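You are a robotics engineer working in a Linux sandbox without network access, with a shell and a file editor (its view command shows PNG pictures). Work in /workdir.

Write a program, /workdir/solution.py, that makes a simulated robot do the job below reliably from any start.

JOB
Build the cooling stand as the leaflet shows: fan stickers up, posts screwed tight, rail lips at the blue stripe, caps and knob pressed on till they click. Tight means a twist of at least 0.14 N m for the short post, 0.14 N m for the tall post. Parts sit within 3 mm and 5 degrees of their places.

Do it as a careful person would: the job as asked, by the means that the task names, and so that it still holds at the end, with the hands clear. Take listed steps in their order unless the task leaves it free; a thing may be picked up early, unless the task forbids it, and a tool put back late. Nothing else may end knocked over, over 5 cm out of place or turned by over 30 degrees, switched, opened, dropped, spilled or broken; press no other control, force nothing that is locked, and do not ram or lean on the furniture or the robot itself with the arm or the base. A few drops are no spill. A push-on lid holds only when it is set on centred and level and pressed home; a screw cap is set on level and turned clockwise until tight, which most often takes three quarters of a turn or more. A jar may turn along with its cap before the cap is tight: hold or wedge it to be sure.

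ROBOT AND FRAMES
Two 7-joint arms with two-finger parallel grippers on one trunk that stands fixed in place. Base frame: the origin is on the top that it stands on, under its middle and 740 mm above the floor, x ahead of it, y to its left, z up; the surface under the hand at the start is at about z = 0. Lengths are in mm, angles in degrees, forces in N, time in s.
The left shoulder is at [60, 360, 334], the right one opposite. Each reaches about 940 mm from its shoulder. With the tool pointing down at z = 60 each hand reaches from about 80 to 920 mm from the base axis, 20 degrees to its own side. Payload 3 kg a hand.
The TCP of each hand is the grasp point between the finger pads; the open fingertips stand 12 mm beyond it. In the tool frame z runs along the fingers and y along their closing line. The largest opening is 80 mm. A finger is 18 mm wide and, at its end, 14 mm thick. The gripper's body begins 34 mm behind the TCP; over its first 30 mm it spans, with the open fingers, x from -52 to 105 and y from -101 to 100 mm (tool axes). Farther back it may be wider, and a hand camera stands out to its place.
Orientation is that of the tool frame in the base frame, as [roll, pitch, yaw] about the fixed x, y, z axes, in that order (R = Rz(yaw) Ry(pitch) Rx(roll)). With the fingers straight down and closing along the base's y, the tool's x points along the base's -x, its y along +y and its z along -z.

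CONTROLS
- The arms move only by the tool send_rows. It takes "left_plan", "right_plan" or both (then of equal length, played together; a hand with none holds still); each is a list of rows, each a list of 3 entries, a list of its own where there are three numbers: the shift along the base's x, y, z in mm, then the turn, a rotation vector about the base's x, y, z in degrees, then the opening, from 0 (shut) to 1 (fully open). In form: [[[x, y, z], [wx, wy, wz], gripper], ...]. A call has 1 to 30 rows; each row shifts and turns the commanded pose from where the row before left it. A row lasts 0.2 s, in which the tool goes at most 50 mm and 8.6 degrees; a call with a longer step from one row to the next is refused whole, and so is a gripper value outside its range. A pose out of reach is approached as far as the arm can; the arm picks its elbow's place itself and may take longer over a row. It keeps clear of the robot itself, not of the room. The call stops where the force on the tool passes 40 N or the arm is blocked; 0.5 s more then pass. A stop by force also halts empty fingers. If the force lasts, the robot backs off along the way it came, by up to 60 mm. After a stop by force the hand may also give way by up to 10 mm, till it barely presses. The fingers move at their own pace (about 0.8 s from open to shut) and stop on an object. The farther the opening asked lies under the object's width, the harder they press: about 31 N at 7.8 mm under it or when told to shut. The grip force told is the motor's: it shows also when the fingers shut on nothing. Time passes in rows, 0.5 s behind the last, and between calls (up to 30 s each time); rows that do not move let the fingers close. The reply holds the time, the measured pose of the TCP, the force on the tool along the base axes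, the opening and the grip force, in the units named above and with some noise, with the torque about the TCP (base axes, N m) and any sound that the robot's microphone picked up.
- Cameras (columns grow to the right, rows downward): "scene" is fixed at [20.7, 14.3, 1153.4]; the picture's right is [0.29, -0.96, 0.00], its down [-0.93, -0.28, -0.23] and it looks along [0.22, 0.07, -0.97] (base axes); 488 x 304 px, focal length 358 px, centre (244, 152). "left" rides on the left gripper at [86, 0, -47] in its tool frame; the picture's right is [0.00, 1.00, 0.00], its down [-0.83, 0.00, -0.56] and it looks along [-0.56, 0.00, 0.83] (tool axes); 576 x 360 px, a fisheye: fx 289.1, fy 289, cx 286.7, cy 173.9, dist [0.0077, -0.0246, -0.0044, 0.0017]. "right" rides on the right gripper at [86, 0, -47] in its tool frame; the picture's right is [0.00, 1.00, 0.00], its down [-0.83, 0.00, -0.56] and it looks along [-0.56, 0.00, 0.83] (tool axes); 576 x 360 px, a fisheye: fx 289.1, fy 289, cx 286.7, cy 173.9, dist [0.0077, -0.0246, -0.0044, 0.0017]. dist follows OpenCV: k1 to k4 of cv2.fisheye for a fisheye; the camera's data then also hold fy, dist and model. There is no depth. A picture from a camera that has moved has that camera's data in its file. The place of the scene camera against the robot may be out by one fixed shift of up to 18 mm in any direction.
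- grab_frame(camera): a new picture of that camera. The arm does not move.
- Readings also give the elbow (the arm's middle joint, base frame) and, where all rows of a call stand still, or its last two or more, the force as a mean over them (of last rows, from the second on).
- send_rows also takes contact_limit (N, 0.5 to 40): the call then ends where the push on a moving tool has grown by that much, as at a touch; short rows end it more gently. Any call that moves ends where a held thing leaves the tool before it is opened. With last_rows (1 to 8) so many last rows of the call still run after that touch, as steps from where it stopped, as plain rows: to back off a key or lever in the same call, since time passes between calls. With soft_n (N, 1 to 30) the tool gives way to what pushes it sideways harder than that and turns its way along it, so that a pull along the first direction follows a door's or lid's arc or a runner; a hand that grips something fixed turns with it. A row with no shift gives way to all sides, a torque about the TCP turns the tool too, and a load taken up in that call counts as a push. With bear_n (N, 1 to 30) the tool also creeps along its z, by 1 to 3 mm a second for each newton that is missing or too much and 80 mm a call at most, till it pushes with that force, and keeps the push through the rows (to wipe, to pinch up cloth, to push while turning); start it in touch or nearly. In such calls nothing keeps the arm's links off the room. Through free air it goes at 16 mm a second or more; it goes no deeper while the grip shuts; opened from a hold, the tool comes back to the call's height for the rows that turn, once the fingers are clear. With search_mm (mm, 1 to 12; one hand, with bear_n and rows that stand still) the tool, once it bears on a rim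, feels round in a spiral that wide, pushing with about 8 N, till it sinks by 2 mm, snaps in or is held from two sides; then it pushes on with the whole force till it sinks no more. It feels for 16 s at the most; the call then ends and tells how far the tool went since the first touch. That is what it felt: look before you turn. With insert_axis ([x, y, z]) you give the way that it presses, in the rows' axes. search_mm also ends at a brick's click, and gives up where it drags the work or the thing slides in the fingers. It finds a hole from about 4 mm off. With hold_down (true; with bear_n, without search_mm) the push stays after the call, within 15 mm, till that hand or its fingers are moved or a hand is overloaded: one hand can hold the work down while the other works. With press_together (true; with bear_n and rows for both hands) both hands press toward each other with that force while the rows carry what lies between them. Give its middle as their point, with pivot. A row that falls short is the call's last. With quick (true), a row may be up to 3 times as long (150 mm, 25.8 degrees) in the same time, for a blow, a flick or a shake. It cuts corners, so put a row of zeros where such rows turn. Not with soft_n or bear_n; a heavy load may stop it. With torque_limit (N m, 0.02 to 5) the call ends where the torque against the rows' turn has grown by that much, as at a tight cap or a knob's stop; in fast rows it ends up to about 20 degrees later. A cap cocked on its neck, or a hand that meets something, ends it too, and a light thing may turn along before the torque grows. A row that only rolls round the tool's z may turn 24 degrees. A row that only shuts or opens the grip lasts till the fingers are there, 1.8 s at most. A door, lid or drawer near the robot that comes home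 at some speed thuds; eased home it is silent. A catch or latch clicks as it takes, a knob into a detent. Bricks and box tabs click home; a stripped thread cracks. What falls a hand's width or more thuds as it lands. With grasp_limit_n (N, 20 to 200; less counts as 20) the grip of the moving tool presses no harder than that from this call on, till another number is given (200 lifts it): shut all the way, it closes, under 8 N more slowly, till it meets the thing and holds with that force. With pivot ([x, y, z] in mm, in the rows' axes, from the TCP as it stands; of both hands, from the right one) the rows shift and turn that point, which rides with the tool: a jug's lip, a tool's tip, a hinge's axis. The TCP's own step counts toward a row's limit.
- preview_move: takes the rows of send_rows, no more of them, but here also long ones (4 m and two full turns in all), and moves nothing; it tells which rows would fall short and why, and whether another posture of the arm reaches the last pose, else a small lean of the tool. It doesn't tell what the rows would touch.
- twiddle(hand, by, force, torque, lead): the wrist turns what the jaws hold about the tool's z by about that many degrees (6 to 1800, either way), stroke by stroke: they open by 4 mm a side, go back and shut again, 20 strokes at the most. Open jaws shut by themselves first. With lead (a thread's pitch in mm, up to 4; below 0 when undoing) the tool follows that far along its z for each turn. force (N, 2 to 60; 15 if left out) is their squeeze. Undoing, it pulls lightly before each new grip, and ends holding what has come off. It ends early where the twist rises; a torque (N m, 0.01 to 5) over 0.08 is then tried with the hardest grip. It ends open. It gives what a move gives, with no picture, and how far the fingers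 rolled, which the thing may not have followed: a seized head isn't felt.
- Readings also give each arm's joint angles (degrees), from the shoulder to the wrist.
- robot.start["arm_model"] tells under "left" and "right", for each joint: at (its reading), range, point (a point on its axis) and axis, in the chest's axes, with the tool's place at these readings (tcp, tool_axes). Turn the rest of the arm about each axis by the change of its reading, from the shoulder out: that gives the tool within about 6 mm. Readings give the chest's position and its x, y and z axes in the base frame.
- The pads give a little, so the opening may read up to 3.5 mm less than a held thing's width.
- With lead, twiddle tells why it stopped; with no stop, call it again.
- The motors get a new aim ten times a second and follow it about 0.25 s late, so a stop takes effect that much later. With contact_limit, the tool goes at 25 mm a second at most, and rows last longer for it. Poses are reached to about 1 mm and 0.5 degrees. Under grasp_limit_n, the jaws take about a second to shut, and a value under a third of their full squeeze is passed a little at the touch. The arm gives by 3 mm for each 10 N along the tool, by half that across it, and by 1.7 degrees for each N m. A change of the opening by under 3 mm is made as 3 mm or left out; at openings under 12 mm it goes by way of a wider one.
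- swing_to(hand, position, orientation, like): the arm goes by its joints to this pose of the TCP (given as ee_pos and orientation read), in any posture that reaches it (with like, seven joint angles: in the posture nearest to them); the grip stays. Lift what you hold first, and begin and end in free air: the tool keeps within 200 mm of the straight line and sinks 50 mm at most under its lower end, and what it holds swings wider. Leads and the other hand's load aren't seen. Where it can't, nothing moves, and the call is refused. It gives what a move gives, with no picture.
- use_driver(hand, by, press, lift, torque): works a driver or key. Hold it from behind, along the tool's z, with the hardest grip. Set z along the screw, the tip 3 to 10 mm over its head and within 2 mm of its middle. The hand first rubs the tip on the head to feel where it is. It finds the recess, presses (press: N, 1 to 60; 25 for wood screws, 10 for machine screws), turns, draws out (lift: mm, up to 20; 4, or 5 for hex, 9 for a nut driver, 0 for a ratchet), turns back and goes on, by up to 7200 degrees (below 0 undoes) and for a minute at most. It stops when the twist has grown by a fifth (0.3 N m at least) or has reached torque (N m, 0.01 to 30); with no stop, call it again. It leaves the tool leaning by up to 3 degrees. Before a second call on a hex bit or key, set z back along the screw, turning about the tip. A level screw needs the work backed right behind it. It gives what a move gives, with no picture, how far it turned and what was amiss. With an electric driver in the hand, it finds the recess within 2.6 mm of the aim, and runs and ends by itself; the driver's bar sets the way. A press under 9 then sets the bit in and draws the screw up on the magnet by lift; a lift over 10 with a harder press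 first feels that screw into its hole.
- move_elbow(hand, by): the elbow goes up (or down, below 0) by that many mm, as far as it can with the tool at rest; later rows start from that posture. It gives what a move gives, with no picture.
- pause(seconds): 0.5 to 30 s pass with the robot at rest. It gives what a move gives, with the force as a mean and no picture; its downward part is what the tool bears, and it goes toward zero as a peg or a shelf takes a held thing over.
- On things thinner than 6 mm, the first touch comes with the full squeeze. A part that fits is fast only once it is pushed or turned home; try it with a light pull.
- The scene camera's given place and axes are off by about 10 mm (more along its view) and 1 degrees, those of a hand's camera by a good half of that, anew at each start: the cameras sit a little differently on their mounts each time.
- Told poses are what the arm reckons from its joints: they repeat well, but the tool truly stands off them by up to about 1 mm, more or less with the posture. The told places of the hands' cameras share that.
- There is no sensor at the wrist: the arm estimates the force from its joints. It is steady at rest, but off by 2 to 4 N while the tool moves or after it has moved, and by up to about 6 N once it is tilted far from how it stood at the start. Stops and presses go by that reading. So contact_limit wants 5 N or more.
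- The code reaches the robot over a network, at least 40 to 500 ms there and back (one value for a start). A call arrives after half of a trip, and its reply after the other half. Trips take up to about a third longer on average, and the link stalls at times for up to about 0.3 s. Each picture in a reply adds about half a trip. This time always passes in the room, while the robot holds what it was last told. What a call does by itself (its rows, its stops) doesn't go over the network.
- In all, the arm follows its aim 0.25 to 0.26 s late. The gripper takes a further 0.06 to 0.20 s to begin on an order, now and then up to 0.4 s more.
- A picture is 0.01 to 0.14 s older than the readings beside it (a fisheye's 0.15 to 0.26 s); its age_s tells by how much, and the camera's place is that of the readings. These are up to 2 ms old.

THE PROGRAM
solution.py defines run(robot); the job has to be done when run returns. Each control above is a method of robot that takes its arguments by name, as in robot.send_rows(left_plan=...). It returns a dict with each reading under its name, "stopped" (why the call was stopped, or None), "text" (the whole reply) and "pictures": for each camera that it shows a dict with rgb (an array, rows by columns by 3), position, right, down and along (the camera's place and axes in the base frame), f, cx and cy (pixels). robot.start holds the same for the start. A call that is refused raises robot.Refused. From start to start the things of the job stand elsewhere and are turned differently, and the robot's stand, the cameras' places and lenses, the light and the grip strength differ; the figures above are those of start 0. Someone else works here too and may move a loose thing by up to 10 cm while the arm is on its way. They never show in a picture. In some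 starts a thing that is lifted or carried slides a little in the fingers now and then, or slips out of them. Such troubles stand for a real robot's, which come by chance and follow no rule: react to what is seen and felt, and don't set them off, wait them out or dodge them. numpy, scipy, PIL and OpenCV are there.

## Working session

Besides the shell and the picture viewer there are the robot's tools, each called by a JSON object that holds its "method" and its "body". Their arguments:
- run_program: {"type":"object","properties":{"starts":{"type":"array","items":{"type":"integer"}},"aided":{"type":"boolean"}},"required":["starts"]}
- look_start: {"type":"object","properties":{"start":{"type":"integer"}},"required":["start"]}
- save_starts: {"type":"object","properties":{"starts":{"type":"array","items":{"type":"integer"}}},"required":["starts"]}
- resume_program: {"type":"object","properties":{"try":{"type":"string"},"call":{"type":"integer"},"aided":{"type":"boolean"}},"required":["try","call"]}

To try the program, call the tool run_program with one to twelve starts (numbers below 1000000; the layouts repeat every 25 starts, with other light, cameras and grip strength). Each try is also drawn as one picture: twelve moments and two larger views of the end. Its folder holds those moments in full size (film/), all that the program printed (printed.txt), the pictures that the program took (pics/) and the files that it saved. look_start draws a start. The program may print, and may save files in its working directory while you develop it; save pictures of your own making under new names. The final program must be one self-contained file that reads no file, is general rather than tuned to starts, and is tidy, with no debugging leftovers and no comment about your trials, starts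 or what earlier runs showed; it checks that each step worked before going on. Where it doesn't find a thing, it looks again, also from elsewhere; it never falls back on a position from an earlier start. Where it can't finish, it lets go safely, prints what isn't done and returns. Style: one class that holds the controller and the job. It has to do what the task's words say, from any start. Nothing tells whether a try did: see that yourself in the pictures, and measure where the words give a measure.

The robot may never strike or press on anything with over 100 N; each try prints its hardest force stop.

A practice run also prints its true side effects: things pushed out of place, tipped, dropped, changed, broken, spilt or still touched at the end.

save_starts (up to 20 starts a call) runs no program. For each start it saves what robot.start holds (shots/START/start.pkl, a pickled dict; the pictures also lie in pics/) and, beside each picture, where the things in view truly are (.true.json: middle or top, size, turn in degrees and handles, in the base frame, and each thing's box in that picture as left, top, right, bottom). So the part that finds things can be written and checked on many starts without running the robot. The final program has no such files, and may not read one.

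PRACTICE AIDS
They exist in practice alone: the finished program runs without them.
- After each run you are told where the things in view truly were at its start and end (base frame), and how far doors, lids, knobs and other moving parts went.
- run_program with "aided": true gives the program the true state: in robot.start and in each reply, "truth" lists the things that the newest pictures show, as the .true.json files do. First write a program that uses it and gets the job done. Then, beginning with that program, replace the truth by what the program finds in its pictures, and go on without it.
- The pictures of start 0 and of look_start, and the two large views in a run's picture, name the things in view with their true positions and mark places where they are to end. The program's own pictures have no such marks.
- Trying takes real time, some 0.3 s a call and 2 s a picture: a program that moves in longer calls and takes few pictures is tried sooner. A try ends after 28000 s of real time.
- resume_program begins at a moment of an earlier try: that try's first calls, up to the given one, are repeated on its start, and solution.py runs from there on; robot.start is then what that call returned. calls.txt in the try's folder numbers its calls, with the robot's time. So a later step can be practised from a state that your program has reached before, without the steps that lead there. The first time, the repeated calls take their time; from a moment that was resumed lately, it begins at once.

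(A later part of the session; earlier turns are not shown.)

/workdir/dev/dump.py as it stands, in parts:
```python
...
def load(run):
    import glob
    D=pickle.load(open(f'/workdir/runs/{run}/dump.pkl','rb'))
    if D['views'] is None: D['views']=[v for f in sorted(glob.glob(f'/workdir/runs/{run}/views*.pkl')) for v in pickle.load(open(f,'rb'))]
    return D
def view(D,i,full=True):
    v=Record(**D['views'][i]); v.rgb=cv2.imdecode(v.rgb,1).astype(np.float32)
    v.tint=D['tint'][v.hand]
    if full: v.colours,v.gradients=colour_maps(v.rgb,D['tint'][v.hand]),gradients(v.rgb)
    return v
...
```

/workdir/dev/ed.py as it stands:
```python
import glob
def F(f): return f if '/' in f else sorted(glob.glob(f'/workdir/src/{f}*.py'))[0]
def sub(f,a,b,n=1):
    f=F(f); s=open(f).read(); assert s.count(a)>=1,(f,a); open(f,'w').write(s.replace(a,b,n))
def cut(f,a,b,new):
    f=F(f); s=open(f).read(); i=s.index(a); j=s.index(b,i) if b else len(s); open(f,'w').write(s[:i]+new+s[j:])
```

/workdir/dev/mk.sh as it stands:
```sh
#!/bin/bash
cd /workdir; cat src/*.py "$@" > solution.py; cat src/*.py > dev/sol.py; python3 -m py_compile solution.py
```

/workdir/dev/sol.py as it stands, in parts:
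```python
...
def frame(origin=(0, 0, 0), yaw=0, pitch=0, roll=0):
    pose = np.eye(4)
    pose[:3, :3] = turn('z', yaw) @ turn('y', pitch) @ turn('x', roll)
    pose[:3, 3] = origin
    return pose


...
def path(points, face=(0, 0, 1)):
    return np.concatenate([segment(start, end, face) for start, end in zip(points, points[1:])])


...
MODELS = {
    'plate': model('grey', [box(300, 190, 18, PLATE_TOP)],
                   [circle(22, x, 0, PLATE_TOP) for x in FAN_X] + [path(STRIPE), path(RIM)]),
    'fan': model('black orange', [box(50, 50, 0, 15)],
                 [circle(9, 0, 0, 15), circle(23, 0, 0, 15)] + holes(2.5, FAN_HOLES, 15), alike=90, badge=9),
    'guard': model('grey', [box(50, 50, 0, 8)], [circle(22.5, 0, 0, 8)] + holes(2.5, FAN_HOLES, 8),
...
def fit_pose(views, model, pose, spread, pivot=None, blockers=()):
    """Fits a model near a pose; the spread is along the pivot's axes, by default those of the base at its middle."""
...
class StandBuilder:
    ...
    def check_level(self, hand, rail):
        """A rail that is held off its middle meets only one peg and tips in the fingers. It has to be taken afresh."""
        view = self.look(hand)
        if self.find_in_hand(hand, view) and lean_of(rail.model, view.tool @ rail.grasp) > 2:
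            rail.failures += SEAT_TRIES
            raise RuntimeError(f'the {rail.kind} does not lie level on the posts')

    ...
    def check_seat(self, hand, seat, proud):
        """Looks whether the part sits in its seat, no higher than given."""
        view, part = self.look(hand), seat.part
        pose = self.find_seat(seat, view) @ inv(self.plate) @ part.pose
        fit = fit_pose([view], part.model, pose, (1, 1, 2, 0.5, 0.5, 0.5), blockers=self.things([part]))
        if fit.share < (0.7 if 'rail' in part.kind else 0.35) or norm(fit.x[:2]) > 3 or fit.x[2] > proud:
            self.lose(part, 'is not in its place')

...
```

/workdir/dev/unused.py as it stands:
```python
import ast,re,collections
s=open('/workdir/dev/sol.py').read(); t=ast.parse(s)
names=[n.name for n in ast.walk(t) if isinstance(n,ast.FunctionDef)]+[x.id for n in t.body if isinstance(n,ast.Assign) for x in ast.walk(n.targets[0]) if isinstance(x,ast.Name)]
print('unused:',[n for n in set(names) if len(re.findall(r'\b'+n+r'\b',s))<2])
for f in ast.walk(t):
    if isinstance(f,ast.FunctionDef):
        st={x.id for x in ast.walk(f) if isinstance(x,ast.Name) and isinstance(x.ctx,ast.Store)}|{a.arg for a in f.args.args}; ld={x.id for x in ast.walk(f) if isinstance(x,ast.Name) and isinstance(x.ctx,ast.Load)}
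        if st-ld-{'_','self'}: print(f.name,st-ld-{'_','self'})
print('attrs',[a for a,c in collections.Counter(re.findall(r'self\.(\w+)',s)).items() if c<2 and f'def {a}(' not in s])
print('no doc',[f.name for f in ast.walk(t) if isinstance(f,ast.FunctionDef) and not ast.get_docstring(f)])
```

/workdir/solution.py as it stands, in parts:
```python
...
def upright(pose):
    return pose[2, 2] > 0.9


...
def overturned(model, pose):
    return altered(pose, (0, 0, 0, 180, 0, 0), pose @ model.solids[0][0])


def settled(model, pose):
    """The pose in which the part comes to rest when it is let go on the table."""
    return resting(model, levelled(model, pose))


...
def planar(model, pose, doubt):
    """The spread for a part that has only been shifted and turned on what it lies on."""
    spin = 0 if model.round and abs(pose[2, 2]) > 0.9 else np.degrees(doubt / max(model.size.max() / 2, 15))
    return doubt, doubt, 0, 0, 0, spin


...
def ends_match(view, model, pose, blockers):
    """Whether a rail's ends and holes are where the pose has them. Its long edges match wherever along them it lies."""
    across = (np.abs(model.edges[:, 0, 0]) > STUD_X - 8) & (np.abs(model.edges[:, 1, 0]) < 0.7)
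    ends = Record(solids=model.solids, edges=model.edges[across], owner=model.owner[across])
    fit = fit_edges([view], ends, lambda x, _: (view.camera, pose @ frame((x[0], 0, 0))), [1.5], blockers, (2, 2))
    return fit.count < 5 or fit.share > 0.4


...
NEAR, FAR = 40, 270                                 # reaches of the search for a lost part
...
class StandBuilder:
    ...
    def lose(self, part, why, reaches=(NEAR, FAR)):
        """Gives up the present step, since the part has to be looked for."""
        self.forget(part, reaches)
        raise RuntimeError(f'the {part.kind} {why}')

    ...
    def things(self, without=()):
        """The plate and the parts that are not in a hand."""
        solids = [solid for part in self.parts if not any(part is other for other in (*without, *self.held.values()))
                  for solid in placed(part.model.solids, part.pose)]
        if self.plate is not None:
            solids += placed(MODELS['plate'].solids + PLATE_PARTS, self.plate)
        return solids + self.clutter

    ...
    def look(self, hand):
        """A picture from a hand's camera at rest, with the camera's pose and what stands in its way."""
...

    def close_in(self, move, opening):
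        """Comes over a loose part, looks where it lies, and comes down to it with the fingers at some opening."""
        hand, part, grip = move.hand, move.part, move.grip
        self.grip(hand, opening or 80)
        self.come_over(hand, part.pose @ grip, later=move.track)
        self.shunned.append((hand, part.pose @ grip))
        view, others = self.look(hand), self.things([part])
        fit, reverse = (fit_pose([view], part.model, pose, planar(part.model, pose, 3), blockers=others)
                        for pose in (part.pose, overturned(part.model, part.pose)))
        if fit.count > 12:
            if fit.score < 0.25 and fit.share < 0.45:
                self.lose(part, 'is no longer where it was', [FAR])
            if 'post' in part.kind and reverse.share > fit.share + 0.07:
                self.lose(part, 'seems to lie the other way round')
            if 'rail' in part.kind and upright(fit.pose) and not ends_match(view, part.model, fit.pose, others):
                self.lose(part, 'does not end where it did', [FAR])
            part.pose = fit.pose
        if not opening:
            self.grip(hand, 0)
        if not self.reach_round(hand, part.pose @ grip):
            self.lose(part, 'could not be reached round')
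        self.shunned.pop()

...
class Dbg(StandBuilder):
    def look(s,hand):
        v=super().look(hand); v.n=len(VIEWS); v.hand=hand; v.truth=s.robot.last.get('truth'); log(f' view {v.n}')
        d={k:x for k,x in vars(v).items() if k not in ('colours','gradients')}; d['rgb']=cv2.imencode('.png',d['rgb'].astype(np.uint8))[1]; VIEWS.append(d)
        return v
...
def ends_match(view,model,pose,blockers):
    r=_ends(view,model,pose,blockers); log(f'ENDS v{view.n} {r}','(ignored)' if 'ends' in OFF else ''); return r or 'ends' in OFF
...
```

{"method": "run_program", "body": {"starts": [316,31,26,69,37], "aided": true}}

```text
start 316: the program ran to its end; ended at 2444 s after 1166 calls; force stops 0; side effects: none; picture: runs/038_start316/film.png
truly, at the start (base frame, mm): cooler plate middle [195.0, -51.0, 27.0], turned -98.0 degrees; small fan middle [92.0, 205.0, 8.0], turned 171.0 degrees; fan guard middle [360.0, 159.0, 16.0], turned -84.0 degrees; small fan middle [264.0, 176.0, 8.0], turned 43.0 degrees; fan guard middle [360.0, 235.0, 16.0], turned -80.0 degrees; small fan middle [240.0, 352.0, 8.0], turned 9.0 degrees; fan guard middle [356.0, 306.0, 16.0], turned -86.0 degrees; lipped rail middle [573.0, 259.0, 14.0], turned 107.0 degrees; plain rail middle [460.0, -410.0, 7.0], turned -89.0 degrees; pin cap middle [267.0, -259.0, 7.0], turned 155.0 degrees; pin cap middle [302.0, -260.0, 7.0], turned 38.0 degrees; pin cap middle [384.0, -264.0, 7.0], turned -75.0 degrees; pin cap middle [413.0, -379.0, 7.0], turned 146.0 degrees; pin cap middle [208.0, -343.0, 7.0], turned 155.0 degrees; pin cap middle [252.0, -550.0, 7.0], turned -36.0 degrees; short post middle [416.0, -210.0, 26.0], turned -94.0 degrees
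truly, at the end (base frame, mm): cooler plate middle [198.0, -51.0, 27.0], turned -99.0 degrees; small fan middle [92.0, 205.0, 8.0], turned 171.0 degrees; fan guard middle [360.0, 159.0, 16.0], turned -84.0 degrees; small fan middle [264.0, 176.0, 8.0], turned 43.0 degrees; fan guard middle [360.0, 235.0, 16.0], turned -80.0 degrees; small fan middle [240.0, 352.0, 8.0], turned 9.0 degrees; fan guard middle [356.0, 306.0, 16.0], turned -86.0 degrees; lipped rail middle [128.0, -40.0, 80.0], turned -99.0 degrees; plain rail middle [270.0, -60.0, 97.0], turned 81.0 degrees; pin cap middle [267.0, -259.0, 7.0], turned 155.0 degrees; pin cap middle [302.0, -260.0, 7.0], turned 38.0 degrees; pin cap middle [384.0, -264.0, 7.0], turned -75.0 degrees; pin cap middle [413.0, -379.0, 7.0], turned 146.0 degrees; pin cap middle [208.0, -343.0, 7.0], turned 155.0 degrees; pin cap middle [252.0, -550.0, 7.0], turned -36.0 degrees; short post middle [146.0, 87.0, 50.0], turned -12.0 degrees
the short post bears a twist of 0.23 N m after 3.8 turns
the short post bears a twist of 0.25 N m after 3.9 turns
the tall post bears a twist of 0.29 N m after 3.8 turns
the tall post bears a twist of 0.39 N m after 3.9 turns
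The stand is built.

start 31: the program ran to its end; ended at 2902 s after 1264 calls; force stops 1, the hardest at 40 N; side effects: none; picture: runs/038_start31/film.png
truly, at the start (base frame, mm): cooler plate middle [278.0, 45.0, 27.0], turned -91.0 degrees; small fan middle [177.0, 258.0, 8.0], turned 102.0 degrees; fan guard middle [367.0, 264.0, 16.0], turned -89.0 degrees; small fan middle [184.0, 339.0, 8.0], turned -2.0 degrees; fan guard middle [358.0, 357.0, 16.0], turned -96.0 degrees; small fan middle [293.0, 514.0, 8.0], turned 153.0 degrees; fan guard middle [360.0, 440.0, 16.0], turned -90.0 degrees; lipped rail middle [501.0, 373.0, 14.0], turned 123.0 degrees; plain rail middle [486.0, -261.0, 7.0], turned -91.0 degrees; pin cap middle [337.0, -239.0, 7.0], turned -27.0 degrees; pin cap middle [344.0, -153.0, 7.0], turned -63.0 degrees; short post middle [444.0, -207.0, 13.0], turned -91.0 degrees; short post middle [413.0, -267.0, 13.0], turned 173.0 degrees; tall post middle [357.0, -347.0, 13.0], turned 146.0 degrees; tall post middle [276.0, -465.0, 13.0], turned -142.0 degrees; speed knob middle [451.0, -37.0, 8.0], turned -101.0 degrees
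truly, at the end (base frame, mm): cooler plate middle [278.0, 46.0, 27.0], turned -91.0 degrees; small fan middle [177.0, 258.0, 8.0], turned 102.0 degrees; fan guard middle [367.0, 264.0, 16.0], turned -89.0 degrees; small fan middle [184.0, 339.0, 8.0], turned -2.0 degrees; fan guard middle [358.0, 357.0, 16.0], turned -96.0 degrees; small fan middle [293.0, 514.0, 8.0], turned 153.0 degrees; fan guard middle [360.0, 440.0, 16.0], turned -90.0 degrees; lipped rail middle [206.0, 48.0, 80.0], turned -92.0 degrees; plain rail middle [350.0, 43.0, 97.0], turned 89.0 degrees; pin cap middle [266.0, -155.0, 7.0], turned -40.0 degrees; pin cap middle [337.0, -239.0, 7.0], turned -27.0 degrees; pin cap middle [165.0, -163.0, 7.0], turned 36.0 degrees; pin cap middle [380.0, -240.0, 7.0], turned -78.0 degrees; pin cap middle [284.0, -355.0, 7.0], turned -137.0 degrees; pin cap middle [182.0, -344.0, 7.0], turned -161.0 degrees; short post middle [209.0, 176.0, 50.0], turned 144.0 degrees
the short post bears a twist of 0.22 N m after 3.8 turns
the short post bears a twist of 0.23 N m after 3.8 turns
the tall post bears a twist of 0.21 N m after 4.0 turns
the tall post bears a twist of 0.23 N m after 3.8 turns
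The stand is built.

start 26: the program ran to its end; ended at 2346 s after 1186 calls; force stops 0; side effects: none; picture: runs/038_start26/film.png
truly, at the start (base frame, mm): cooler plate middle [256.0, 40.0, 27.0], turned 173.0 degrees; small fan middle [158.0, 265.0, 8.0], turned 60.0 degrees; fan guard middle [360.0, 270.0, 16.0], turned -90.0 degrees; small fan middle [278.0, 383.0, 8.0], turned -47.0 degrees; fan guard middle [359.0, 368.0, 16.0], turned -88.0 degrees; fan guard middle [360.0, 440.0, 16.0], turned -90.0 degrees; lipped rail middle [528.0, 346.0, 14.0], turned -112.0 degrees; plain rail middle [440.0, -275.0, 7.0], turned -90.0 degrees; pin cap middle [290.0, -216.0, 7.0], turned -32.0 degrees; pin cap middle [325.0, -433.0, 7.0], turned 15.0 degrees; short post middle [354.0, -201.0, 13.0], turned -90.0 degrees; short post middle [291.0, -150.0, 26.0], turned -76.0 degrees; tall post middle [357.0, -330.0, 13.0], turned 177.0 degrees; tall post middle [225.0, -411.0, 13.0], turned -11.0 degrees; speed knob middle [365.0, -113.0, 8.0], turned -103.0 degrees; leaflet middle [582.0, -36.0, 133.0], turned -91.0 degrees
truly, at the end (base frame, mm): cooler plate middle [254.0, 39.0, 27.0], turned 173.0 degrees; small fan middle [158.0, 265.0, 8.0], turned 60.0 degrees; fan guard middle [360.0, 270.0, 16.0], turned -90.0 degrees; small fan middle [278.0, 383.0, 8.0], turned -47.0 degrees; fan guard middle [359.0, 368.0, 16.0], turned -88.0 degrees; fan guard middle [360.0, 440.0, 16.0], turned -90.0 degrees; lipped rail middle [263.0, 111.0, 80.0], turned 173.0 degrees; plain rail middle [246.0, -32.0, 97.0], turned -7.0 degrees; pin cap middle [70.0, -91.0, 7.0], turned -118.0 degrees; pin cap middle [290.0, -216.0, 7.0],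 turned -32.0 degrees; pin cap middle [183.0, -221.0, 7.0], turned -14.0 degrees; pin cap middle [206.0, -195.0, 7.0], turned 97.0 degrees; pin cap middle [145.0, -267.0, 7.0], turned 37.0 degrees; pin cap middle [325.0, -433.0, 7.0], turned 15.0 degrees; short post middle [136.0, 126.0, 50.0], turned -119.0 degrees; short post middle [390.0, 95.0, 50.0], turned -35.0 degrees
the short post bears a twist of 0.25 N m after 3.9 turns
the short post bears a twist of 0.28 N m after 3.9 turns
the tall post bears a twist of 0.25 N m after 4.0 turns
the tall post bears a twist of 0.23 N m after 3.9 turns
The stand is built.

start 69: the program ran to its end; ended at 2230 s after 1096 calls; force stops 0; side effects: none; picture: runs/038_start69/film.png
truly, at the start (base frame, mm): cooler plate middle [247.0, 88.0, 27.0], turned -17.0 degrees; small fan middle [230.0, 291.0, 8.0], turned 161.0 degrees; fan guard middle [360.0, 270.0, 16.0], turned -90.0 degrees; small fan middle [282.0, 417.0, 8.0], turned -52.0 degrees; fan guard middle [360.0, 355.0, 16.0], turned -90.0 degrees; small fan middle [167.0, 504.0, 8.0], turned 24.0 degrees; fan guard middle [360.0, 440.0, 16.0], turned -90.0 degrees; lipped rail middle [495.0, 442.0, 14.0], turned 88.0 degrees; plain rail middle [454.0, -297.0, 7.0], turned -92.0 degrees; pin cap middle [349.0, -111.0, 7.0], turned 16.0 degrees; pin cap middle [197.0, -169.0, 7.0], turned 176.0 degrees; pin cap middle [188.0, -238.0, 7.0], turned 21.0 degrees; pin cap middle [196.0, -274.0, 7.0], turned -136.0 degrees; short post middle [374.0, -179.0, 26.0], turned -103.0 degrees; short post middle [314.0, -235.0, 13.0], turned 113.0 degrees; tall post middle [381.0, -331.0, 13.0], turned 119.0 degrees
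truly, at the end (base frame, mm): cooler plate middle [247.0, 88.0, 27.0], turned -18.0 degrees; small fan middle [230.0, 291.0, 8.0], turned 161.0 degrees; fan guard middle [360.0, 270.0, 16.0], turned -90.0 degrees; small fan middle [282.0, 417.0, 8.0], turned -52.0 degrees; fan guard middle [360.0, 355.0, 16.0], turned -90.0 degrees; small fan middle [167.0, 504.0, 8.0], turned 24.0 degrees; fan guard middle [360.0, 440.0, 16.0], turned -90.0 degrees; lipped rail middle [226.0, 19.0, 80.0], turned -18.0 degrees; plain rail middle [269.0, 157.0, 97.0], turned -18.0 degrees; pin cap middle [349.0, -111.0, 7.0], turned 16.0 degrees; pin cap middle [197.0, -169.0, 7.0], turned 176.0 degrees; pin cap middle [137.0, -132.0, 7.0], turned -50.0 degrees; pin cap middle [188.0, -238.0, 7.0], turned 21.0 degrees; pin cap middle [196.0, -274.0, 7.0], turned -136.0 degrees; pin cap middle [99.0, -258.0, 7.0], turned -65.0 degrees; short post middle [348.0, -19.0, 50.0], turned 46.0 degrees
the short post bears a twist of 0.25 N m after 3.9 turns
the short post bears a twist of 0.20 N m after 3.9 turns
the tall post bears a twist of 0.22 N m after 3.9 turns
the tall post bears a twist of 0.20 N m after 3.8 turns
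The stand is built.

start 37: the program ran to its end; ended at 2318 s after 1127 calls; force stops 0; side effects: none; picture: runs/038_start37/film.png
truly, at the start (base frame, mm): cooler plate middle [209.0, 157.0, 27.0], turned -179.0 degrees; small fan middle [215.0, 335.0, 8.0], turned -73.0 degrees; fan guard middle [359.0, 362.0, 16.0], turned -88.0 degrees; fan guard middle [365.0, 440.0, 16.0], turned -87.0 degrees; small fan middle [292.0, 638.0, 8.0], turned -153.0 degrees; fan guard middle [362.0, 539.0, 16.0], turned -92.0 degrees; lipped rail middle [537.0, 548.0, 14.0], turned -97.0 degrees; plain rail middle [515.0, -155.0, 7.0], turned 3.0 degrees; pin cap middle [312.0, -177.0, 7.0], turned 20.0 degrees; pin cap middle [324.0, -262.0, 7.0], turned -149.0 degrees; short post middle [281.0, -49.0, 13.0], turned 81.0 degrees; short post middle [378.0, -84.0, 13.0], turned 86.0 degrees; tall post middle [174.0, -214.0, 13.0], turned 142.0 degrees; tall post middle [380.0, -258.0, 13.0], turned -54.0 degrees; speed knob middle [411.0, 127.0, 8.0], turned 105.0 degrees; leaflet middle [622.0, 160.0, 133.0], turned -88.0 degrees
truly, at the end (base frame, mm): cooler plate middle [210.0, 155.0, 27.0], turned -179.0 degrees; small fan middle [215.0, 335.0, 8.0], turned -73.0 degrees; fan guard middle [359.0, 362.0, 16.0], turned -88.0 degrees; small fan middle [115.0, 508.0, 8.0], turned -24.0 degrees; fan guard middle [365.0, 440.0, 16.0], turned -87.0 degrees; small fan middle [292.0, 638.0, 8.0], turned -153.0 degrees; fan guard middle [362.0, 539.0, 16.0], turned -92.0 degrees; lipped rail middle [210.0, 228.0, 80.0], turned -179.0 degrees; plain rail middle [212.0, 83.0, 97.0], turned 1.0 degrees; pin cap middle [237.0, 35.0, 7.0], turned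 153.0 degrees; pin cap middle [108.0, 33.0, 7.0], turned 21.0 degrees; pin cap middle [222.0, -56.0, 7.0], turned -16.0 degrees; pin cap middle [205.0, -112.0, 7.0], turned -92.0 degrees; pin cap middle [312.0, -177.0, 7.0], turned 20.0 degrees; pin cap middle [324.0, -262.0, 7.0], turned -149.0 degrees; short post middle [337.0, 229.0, 50.0], turned 10.0 degrees
the short post bears a twist of 0.31 N m after 4.3 turns
the short post bears a twist of 0.18 N m after 4.1 turns
the tall post bears a twist of 0.25 N m after 4.0 turns
the tall post bears a twist of 0.21 N m after 3.9 turns
The stand is built.
```

```bash
cd /workdir; for r in runs/038_*; do echo "== $r"; grep '^INJECT\|^ENDS\|^LEVEL\|^TROUBLE\|^SEEK.*rail\|^MOVE.*rail\|^ONWARD\|check_seat.*rail' $r/debug.log | sed -n '/INJECT/,$p' | sed 's/ #[0-9]*//; s/ v[0-9-]*//; s/^SEEK.*/S/; s/^MOVE \([a-z_]*\).*\((.*)\).*/M:\1\2/; s/^ONWARD \([a-z_]*\).*/O:\1/; s/TROUBLE the [a-z]* rail/T:/; s/ fit check_seat.*share/check/; s/ n[0-9]* fill.*//' | tr '\n' ';' | sed 's/INJECT/\nINJECT/g'; echo; done
```

```text
== runs/038_start26

INJECT lipped rail stage 0 35;ENDS False ;T: does not end where it did;S;S;M:seat_part(0, 0);
INJECT lipped rail stage 1 90;ENDS False (ignored);LEVEL 1.43;check 0.31;T: is not in its place;S;M:set_down(0, 0);ENDS True ;S;M:seat_part(0, 0);
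INJECT lipped rail stage 2 50;ENDS False (ignored);check 0.66;T: is not in its place;S;M:seat_part(0, 0);ENDS True ;LEVEL 0.39;check 0.92;M:set_down(15, 15);ENDS True ;T: slipped out of the left hand;S;S;M:set_down(15, 15);ENDS True ;S;M:seat_part(0, 0);
INJECT plain rail stage 0 65;ENDS False ;T: does not end where it did;S;S;M:seat_part(0, 0);
INJECT plain rail stage 1 90;ENDS False (ignored);LEVEL 5.31;T: does not lie level on the posts;O:set_down;S;M:seat_part(0, 0);
INJECT plain rail stage 2 65;ENDS False (ignored);check 0.43;T: is not in its place;S;M:seat_part(0, 0);ENDS True ;LEVEL 0.09;check 0.99;
== runs/038_start31

INJECT lipped rail stage 0 -65;ENDS False ;T: does not end where it did;S;S;M:seat_part(0, 0);
INJECT lipped rail stage 1 -65;ENDS True (ignored);LEVEL 3.42;T: does not lie level on the posts;O:set_down;S;M:set_down(30, 30);ENDS True ;S;M:seat_part(0, 0);
INJECT lipped rail stage 2 -35;ENDS False (ignored);check 0.61;T: is not in its place;S;M:seat_part(0, 0);ENDS True ;LEVEL 0.16;check 0.95;M:set_down(15, 15);ENDS True ;S;M:seat_part(0, 0);
INJECT plain rail stage 0 -35;ENDS False ;T: does not end where it did;S;S;M:seat_part(0, 0);
INJECT plain rail stage 1 -65;ENDS False (ignored);LEVEL 3.85;T: does not lie level on the posts;O:set_down;S;M:seat_part(0, 0);
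INJECT plain rail stage 2 -65;ENDS False (ignored);check 0.46;T: is not in its place;S;T: cannot be taken;S;M:set_down(15, 15);ENDS True ;S;M:seat_part(0, 0);ENDS True ;LEVEL 0.19;check 1.00;
== runs/038_start316

INJECT lipped rail stage 0 50;ENDS False ;T: does not end where it did;S;S;M:seat_part(0, 0);
INJECT lipped rail stage 1 -50;ENDS False (ignored);LEVEL 3.48;T: does not lie level on the posts;O:set_down;S;M:seat_part(0, 0);
INJECT lipped rail stage 2 -50;ENDS True (ignored);check 0.34;T: is not in its place;S;M:seat_part(0, 0);ENDS True ;LEVEL 0.18;check 0.94;M:seat_part(0, 0);
INJECT plain rail stage 0 -65;ENDS False ;T: does not end where it did;S;S;M:seat_part(0, 0);
INJECT plain rail stage 1 65;ENDS False (ignored);LEVEL 3.79;T: does not lie level on the posts;O:set_down;S;M:seat_part(0, 0);
INJECT plain rail stage 2 50;ENDS False (ignored);check 0.36;T: is not in its place;S;M:set_down(0, 0);ENDS True ;S;M:seat_part(0, 0);ENDS True ;LEVEL 0.1;check 1.00;
== runs/038_start37

INJECT lipped rail stage 0 50;ENDS False ;T: does not end where it did;S;S;M:seat_part(0, 0);
INJECT lipped rail stage 1 -65;ENDS False (ignored);LEVEL 4.0;T: does not lie level on the posts;O:set_down;S;M:seat_part(0, 0);
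INJECT lipped rail stage 2 50;T: is no longer where it was;S;S;M:seat_part(0, 0);ENDS True ;LEVEL 0.04;check 0.90;M:seat_part(0, 0);
INJECT plain rail stage 0 -65;ENDS False ;T: does not end where it did;S;S;M:seat_part(0, 0);
INJECT plain rail stage 1 35;ENDS False (ignored);LEVEL 4.09;T: does not lie level on the posts;O:set_down;S;M:seat_part(0, 0);
INJECT plain rail stage 2 -90;ENDS False (ignored);check 0.40;T: is not in its place;S;S;S;M:seat_part(0, 0);ENDS True ;LEVEL 0.1;check 1.00;
== runs/038_start69

INJECT lipped rail stage 0 -50;ENDS False ;T: does not end where it did;S;S;M:seat_part(0, 0);
INJECT lipped rail stage 1 -90;ENDS False (ignored);T: is out of place in the fingers;O:seat_part;LEVEL 1.48;check 0.52;T: is not in its place;S;M:set_down(0, 0);S;M:seat_part(0, 0);
INJECT lipped rail stage 2 -35;ENDS False (ignored);check 0.39;T: is not in its place;S;M:set_down(0, 0);S;M:seat_part(0, 0);ENDS True ;LEVEL 0.37;check 0.92;M:seat_part(0, 0);
INJECT plain rail stage 0 65;ENDS False ;T: does not end where it did;S;S;M:seat_part(0, 0);
INJECT plain rail stage 1 -90;ENDS False (ignored);LEVEL 2.62;T: does not lie level on the posts;O:set_down;S;M:seat_part(0, 0);
INJECT plain rail stage 2 -35;ENDS False (ignored);check 0.40;T: is not in its place;S;M:seat_part(0, 0);ENDS True ;LEVEL 0.23;check 0.99;
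```

```bash
cd /workdir && grep -h 'check_seat.*rail' runs/038_*/debug.log | sed 's/ fit check_seat //' | awk '{print}' | sort -t'e' -k1,1 | grep -v 'share 0.9\|share 1.0' | cut -c1-120; grep -h -B1 -A1 "stopped.*passed\|force limit" runs/038_start31/debug.log | cut -c1-330 | head -8; cat dev/chk.py | head -30
```

```text
lipped rail v106 x[ 1.4 -0.1 -3.8 -0.2  0.1  0.6] d[0.1 0.9 0.5] share 0.61 n195 fill 0.98
lipped rail v110 x[-0.1  0.1 -4.6  0.  -0.3 -0.6] d[0.8 0.1 0.5] share 0.66 n166 fill 0.95
lipped rail v115 x[-2.3 -0.1 -1.5 -0.3 -0.   0.4] d[0.1 0.3 0.6] share 0.34 n199 fill 0.55
lipped rail v81 x[ 0.2  0.5 -3.8 -0.1  0.1  0.1] d[0.9 0.3 0.5] share 0.52 n210 fill 0.77
lipped rail v95 x[ 0.1  0.9 -2.3  0.   0.3  0.8] d[0.8 0.2 1. ] share 0.31 n208 fill 0.34
lipped rail v96 x[-0.9 -2.2  1.7 -0.1 -0.1  1. ] d[0.7 0.2 0.6] share 0.39 n203 fill 0.59
plain rail v124 x[ 0.2  1.7 -4.7 -0.  -0.4  0.3] d[1.  0.2 1.1] share 0.40 n174 fill 0.31
plain rail v135 x[ 0.2  0.6 -0.2 -0.  -0.  -0.1] d[1.  0.3 1.1] share 0.40 n166 fill 0.85
plain rail v145 x[-1.3  0.1 -0.6 -0.  -0.  -0.1] d[0.2 1.  1. ] share 0.46 n177 fill 0.35
plain rail v146 x[-1.2 -0.  -3.3 -0.4  0.  -0.1] d[0.2 1.  0.8] share 0.36 n172 fill 0.33
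plain rail v158 x[ 0.2  1.7 -2.7 -0.  -0.1  0. ] d[1.  0.2 0.7] share 0.43 n137 fill 0.69
  #637 send_rows right_=(2, [0.3, -0.8, -0.3], [-0.0, -0.3, -0.0], 0.0) -> t1502.1 [346.4, -84.4, 95.2] [-179.4, -2.7, 44.0] F[0.7, 0.1, -0.2] T-0.06 w24.1 g43.5 q[76, 6, -30, 158, 13, 15, -190] 
  #638 send_rows right_=(12, [0.4, 0.1, -13.2], [-0.1, 0.2, -0.0], 0.0) contac=10 -> t1504.3 [346.7, -85.2, 88.9] [-179.1, -2.5, 44.0] F[1.2, -1.6, -1.5] T0.11 w24.1 g44.3 q[75, 7, -28, 158, 17, 14, -193] stopped in row 7 (right hand): the force on the tool passed its limit at 40 N (the readings are from after the stop); the com
  #639 send_rows right_=(7, [0.1, 0.9, -6.9], [-0.1, -0.1, -0.0], 0.0) contac=10 -> t1506.0 [346.5, -85.3, 88.9] [-179.2, -2.4, 44.0] F[1.4, -0.2, -3.5] T0.11 w24.1 g44.2 q[75, 7, -28, 158, 17, 14, -193] stopped in row 4 (right hand): the force on the tool changed by as much as was asked; the commanded pose now lies on the row's
import sys,re,glob
for r in sorted(glob.glob(f'/workdir/runs/{sys.argv[1]}_*')):
    L=open(r+'/debug.log').read().split('\n'); out=[]; tw=[]; cur=[]
    for i,l in enumerate(L):
        if l.startswith('TROUBLE'): out.append(l[8:80])
        if 'leant' in l: out.append('LEANT '+l[:8])
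        if re.search(r'stopped \(\w+ hand\): (?!.*(touch|torque|twist|grown))',l): out.append('STOP '+l[:20]+l[l.find('stopped ('):][:70])
        if l.startswith(' stroke'): cur.append(float(l.split()[-1]))
        if l.startswith(' fit check_seat') and len(cur)>2: tw.append((len(cur),cur[-3:]))
        if l.startswith(' fit check_seat'): cur=[]
    print('==',r[-11:],'snaps',sum('snap' in l.partition('heard')[2] for l in L),tw,L[-2][4:40]); print('   '+'\n   '.join(out))
```

```bash
cd /workdir && python - <<'E'
import sys; sys.path.insert(0,'dev')
from ed import *
sub('g_h',"view.tool @ rail.grasp) > 2:","view.tool @ rail.grasp) > 1.2:")
sub('g_h',"(0.7 if 'rail'","(0.75 if 'rail'")
E
bash dev/mk.sh; cat > dev/t65.py <<'E'
import sys,glob; sys.path.insert(0,'/workdir/dev')
from dump import *
R=[r for f in sorted(glob.glob('dev/rails?.pkl')) for r in pickle.load(open(f,'rb'))]
res={'close_in':[],'check_seat':[]}
for n,r in enumerate(R):
    if r['kind']!='lipped rail' or r['pose'][2,2]<.9: continue
    v=view(r['D'],r['i']); m=MODELS[r['kind']]
    a,b=(fit_pose([v],m,p,r['spread'],blockers=r['bl']).share for p in (r['pose'],r['pose']@frame(yaw=180)))
    res[r['who']].append((a-b,a,b))
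np.set_printoptions(precision=2)
for k,x in res.items():
    x=np.array(x); print(k,len(x),'margin',np.sort(x[:,0])[[0,1,2,3,len(x)//2,-1]],'reversed share',np.sort(x[:,2])[[0,len(x)//2,-3,-2,-1]])
E
python dev/t65.py
```

```text
close_in 56 margin [-0.01  0.    0.1   0.1   0.21  0.32] reversed share [0.   0.71 0.79 0.83 0.86]
check_seat 31 margin [0.16 0.19 0.19 0.2  0.27 0.35] reversed share [0.6  0.67 0.72 0.72 0.73]
```

```bash
cd /workdir && sed -i "s/r\['pose'\]\[2,2\]<.9/r['pose'][2,2]>.9/; s/for k,x in res.items():/for k,x in [('close_in',res['close_in'])]:/" dev/t65.py && python dev/t65.py
```

```text
close_in 139 margin [-0.04 -0.03 -0.03 -0.01  0.15  0.24] reversed share [0.08 0.78 0.96 0.96 0.97]
```

```bash
cd /workdir && python - <<'E'
import sys; sys.path.insert(0,'dev')
from ed import *
cut('g_h','''        view, others = self.look(hand), self.things([part])''','''        if not opening:''','''        self.find_again(part, self.look(hand))
''')
sub('g_h','''    def close_in(self, move, opening):''','''    def find_again(self, part, view):
        """Corrects a loose part's pose from a close picture, unless it does not lie as was thought."""
        model, others = part.model, self.things([part])
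        fit, reverse = (fit_pose([view], model, pose, planar(model, pose, 3), blockers=others)
                        for pose in (part.pose, end_for_end(model, part.pose)))
        if fit.count > 12:
            if fit.score < 0.25 and fit.share < 0.45:
                self.lose(part, 'is no longer where it was', [FAR])
            if len(model.solids) > 1 and reverse.share > fit.share + 0.07:
                self.lose(part, 'seems to lie the other way round')
            if 'rail' in part.kind and upright(fit.pose) and not ends_match(view, model, fit.pose, others):
                self.lose(part, 'does not end where it did', [FAR])
            part.pose = fit.pose

    def close_in(self, move, opening):''')
sub('b_p','''def settled(model, pose):''','''def end_for_end(model, pose):
    return overturned(model, pose) if model.round else pose @ frame(yaw=180)


def settled(model, pose):''')
E
bash dev/mk.sh; python dev/unused.py; awk 'length>120' solution.py; python -m pyflakes solution.py 2>&1 | head; diff dev/final_v1.py solution.py; cp solution.py dev/final_v2.py; md5sum solution.py
```

```text
unused: ['__init__']
attrs []
no doc ['frame', 'carry', 'raised', 'heading', 'box', 'rod', 'placed', 'link_turn', 'tool_pose', 'on_link', 'arm_points', 'path', 'upright', 'middle', 'lean_of', 'overturned', 'end_for_end', 'stands', 'tilt_of', 'span', 'in_picture', 'sample', 'blurred', 'ramp', 'mean_under', 'morph', 'run', 'misses', '__init__', 'pose', 'joints', 'opening', 'weight', 'plan', 'rows_to', 'grip', 'fixtures', 'follow', 'missing', 'lies_on_plate', 'next_move', 'pick_up', 'occupy', 'holder', 'room', 'match', 'scene', 'misses', 'match', 'match', 'direct', 'turned_over', 'ready']
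python3.13: No module named pyflakes
399a400
> SEAT_TRIES = 3                                      # how often a seat is tried with one and the same grip
467a469,472
> def end_for_end(model, pose):
>     return overturned(model, pose) if model.round else pose @ frame(yaw=180)
> 
> 
871a877,884
> def ends_match(view, model, pose, blockers):
>     """Whether a rail's ends and holes are where the pose has them. Its long edges match wherever along them it lies."""
>     across = (np.abs(model.edges[:, 0, 0]) > STUD_X - 8) & (np.abs(model.edges[:, 1, 0]) < 0.7)
>     ends = Record(solids=model.solids, edges=model.edges[across], owner=model.owner[across])
>     fit = fit_edges([view], ends, lambda x, _: (view.camera, pose @ frame((x[0], 0, 0))), [1.5], blockers, (2, 2))
>     return fit.count < 5 or fit.share > 0.4
> 
> 
1787,1788c1800,1801
<         move = seat and take.action == self.seat_part and part.failures < 3 and self.to_seat([take], seat)
<         for after in take.tilts[::-1] if part.failures < 6 else ():
---
>         move = seat and take.action == self.seat_part and part.failures < SEAT_TRIES and self.to_seat([take], seat)
>         for after in take.tilts[::-1] if part.failures < 2 * SEAT_TRIES else ():
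1830a1844,1857
>     def find_again(self, part, view):
>         """Corrects a loose part's pose from a close picture, unless it does not lie as was thought."""
>         model, others = part.model, self.things([part])
>         fit, reverse = (fit_pose([view], model, pose, planar(model, pose, 3), blockers=others)
>                         for pose in (part.pose, end_for_end(model, part.pose)))
>         if fit.count > 12:
>             if fit.score < 0.25 and fit.share < 0.45:
>                 self.lose(part, 'is no longer where it was', [FAR])
>             if len(model.solids) > 1 and reverse.share > fit.share + 0.07:
>                 self.lose(part, 'seems to lie the other way round')
>             if 'rail' in part.kind and upright(fit.pose) and not ends_match(view, model, fit.pose, others):
>                 self.lose(part, 'does not end where it did', [FAR])
>             part.pose = fit.pose
> 
1837,1845c1864
<         view = self.look(hand)
<         fit, reverse = (fit_pose([view], part.model, pose, planar(part.model, pose, 3), blockers=self.things([part]))
<                         for pose in (part.pose, overturned(part.model, part.pose)))
<         if fit.count > 12:
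<             if fit.score < 0.25 and fit.share < 0.45:
<                 self.lose(part, 'is no longer where it was', [FAR])
<             if 'post' in part.kind and reverse.share > fit.share + 0.07:
<                 self.lose(part, 'seems to lie the other way round')
<             part.pose = fit.pose
---
>         self.find_again(part, self.look(hand))
1970a1990,1991
>         if 'rail' in part.kind:
>             self.check_level(hand, part)
1972a1994,2000
>     def check_level(self, hand, rail):
>         """A rail that is held off its middle meets only one peg and tips in the fingers. It has to be taken afresh."""
>         view = self.look(hand)
>         if self.find_in_hand(hand, view) and lean_of(rail.model, view.tool @ rail.grasp) > 1.2:
>             rail.failures += SEAT_TRIES
>             raise RuntimeError(f'the {rail.kind} does not lie level on the posts')
> 
1982c2010
<         if fit.share < 0.35 or norm(fit.x[:2]) > 3 or fit.x[2] > proud:
---
>         if fit.share < (0.75 if 'rail' in part.kind else 0.35) or norm(fit.x[:2]) > 3 or fit.x[2] > proud:
054a5a937c04398109e2a44b6ea9b528  solution.py
```

```bash
cd /workdir && cat > dev/t66.py <<'E'
import sys,glob,collections; sys.path.insert(0,'/workdir/dev')
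from dump import *
c=collections.Counter()
class B(StandBuilder):
    def __init__(s,bl): s.bl=bl
    def things(s,w=()): return s.bl
    def lose(s,p,why,r=None): raise RuntimeError(why)
for run in ('032_start25','032_start31','033_start52','033_start41'):
    D=load(run)
    for who,ids,kind,pose,spread,pivot,bl,fp in D['fits']:
        if who=='close_in':
            p=Record(kind=kind,model=MODELS[kind],pose=pose)
            try: B(bl).find_again(p,view(D,ids[0])); c['ok' if np.allclose(p.pose,fp) else 'differs']+=1
            except RuntimeError as e: c[run,kind,str(e)]+=1
print(c)
E
python dev/t66.py
```

```text
Counter({'ok': 106, ('032_start31', 'plain rail', 'does not end where it did'): 1})
```

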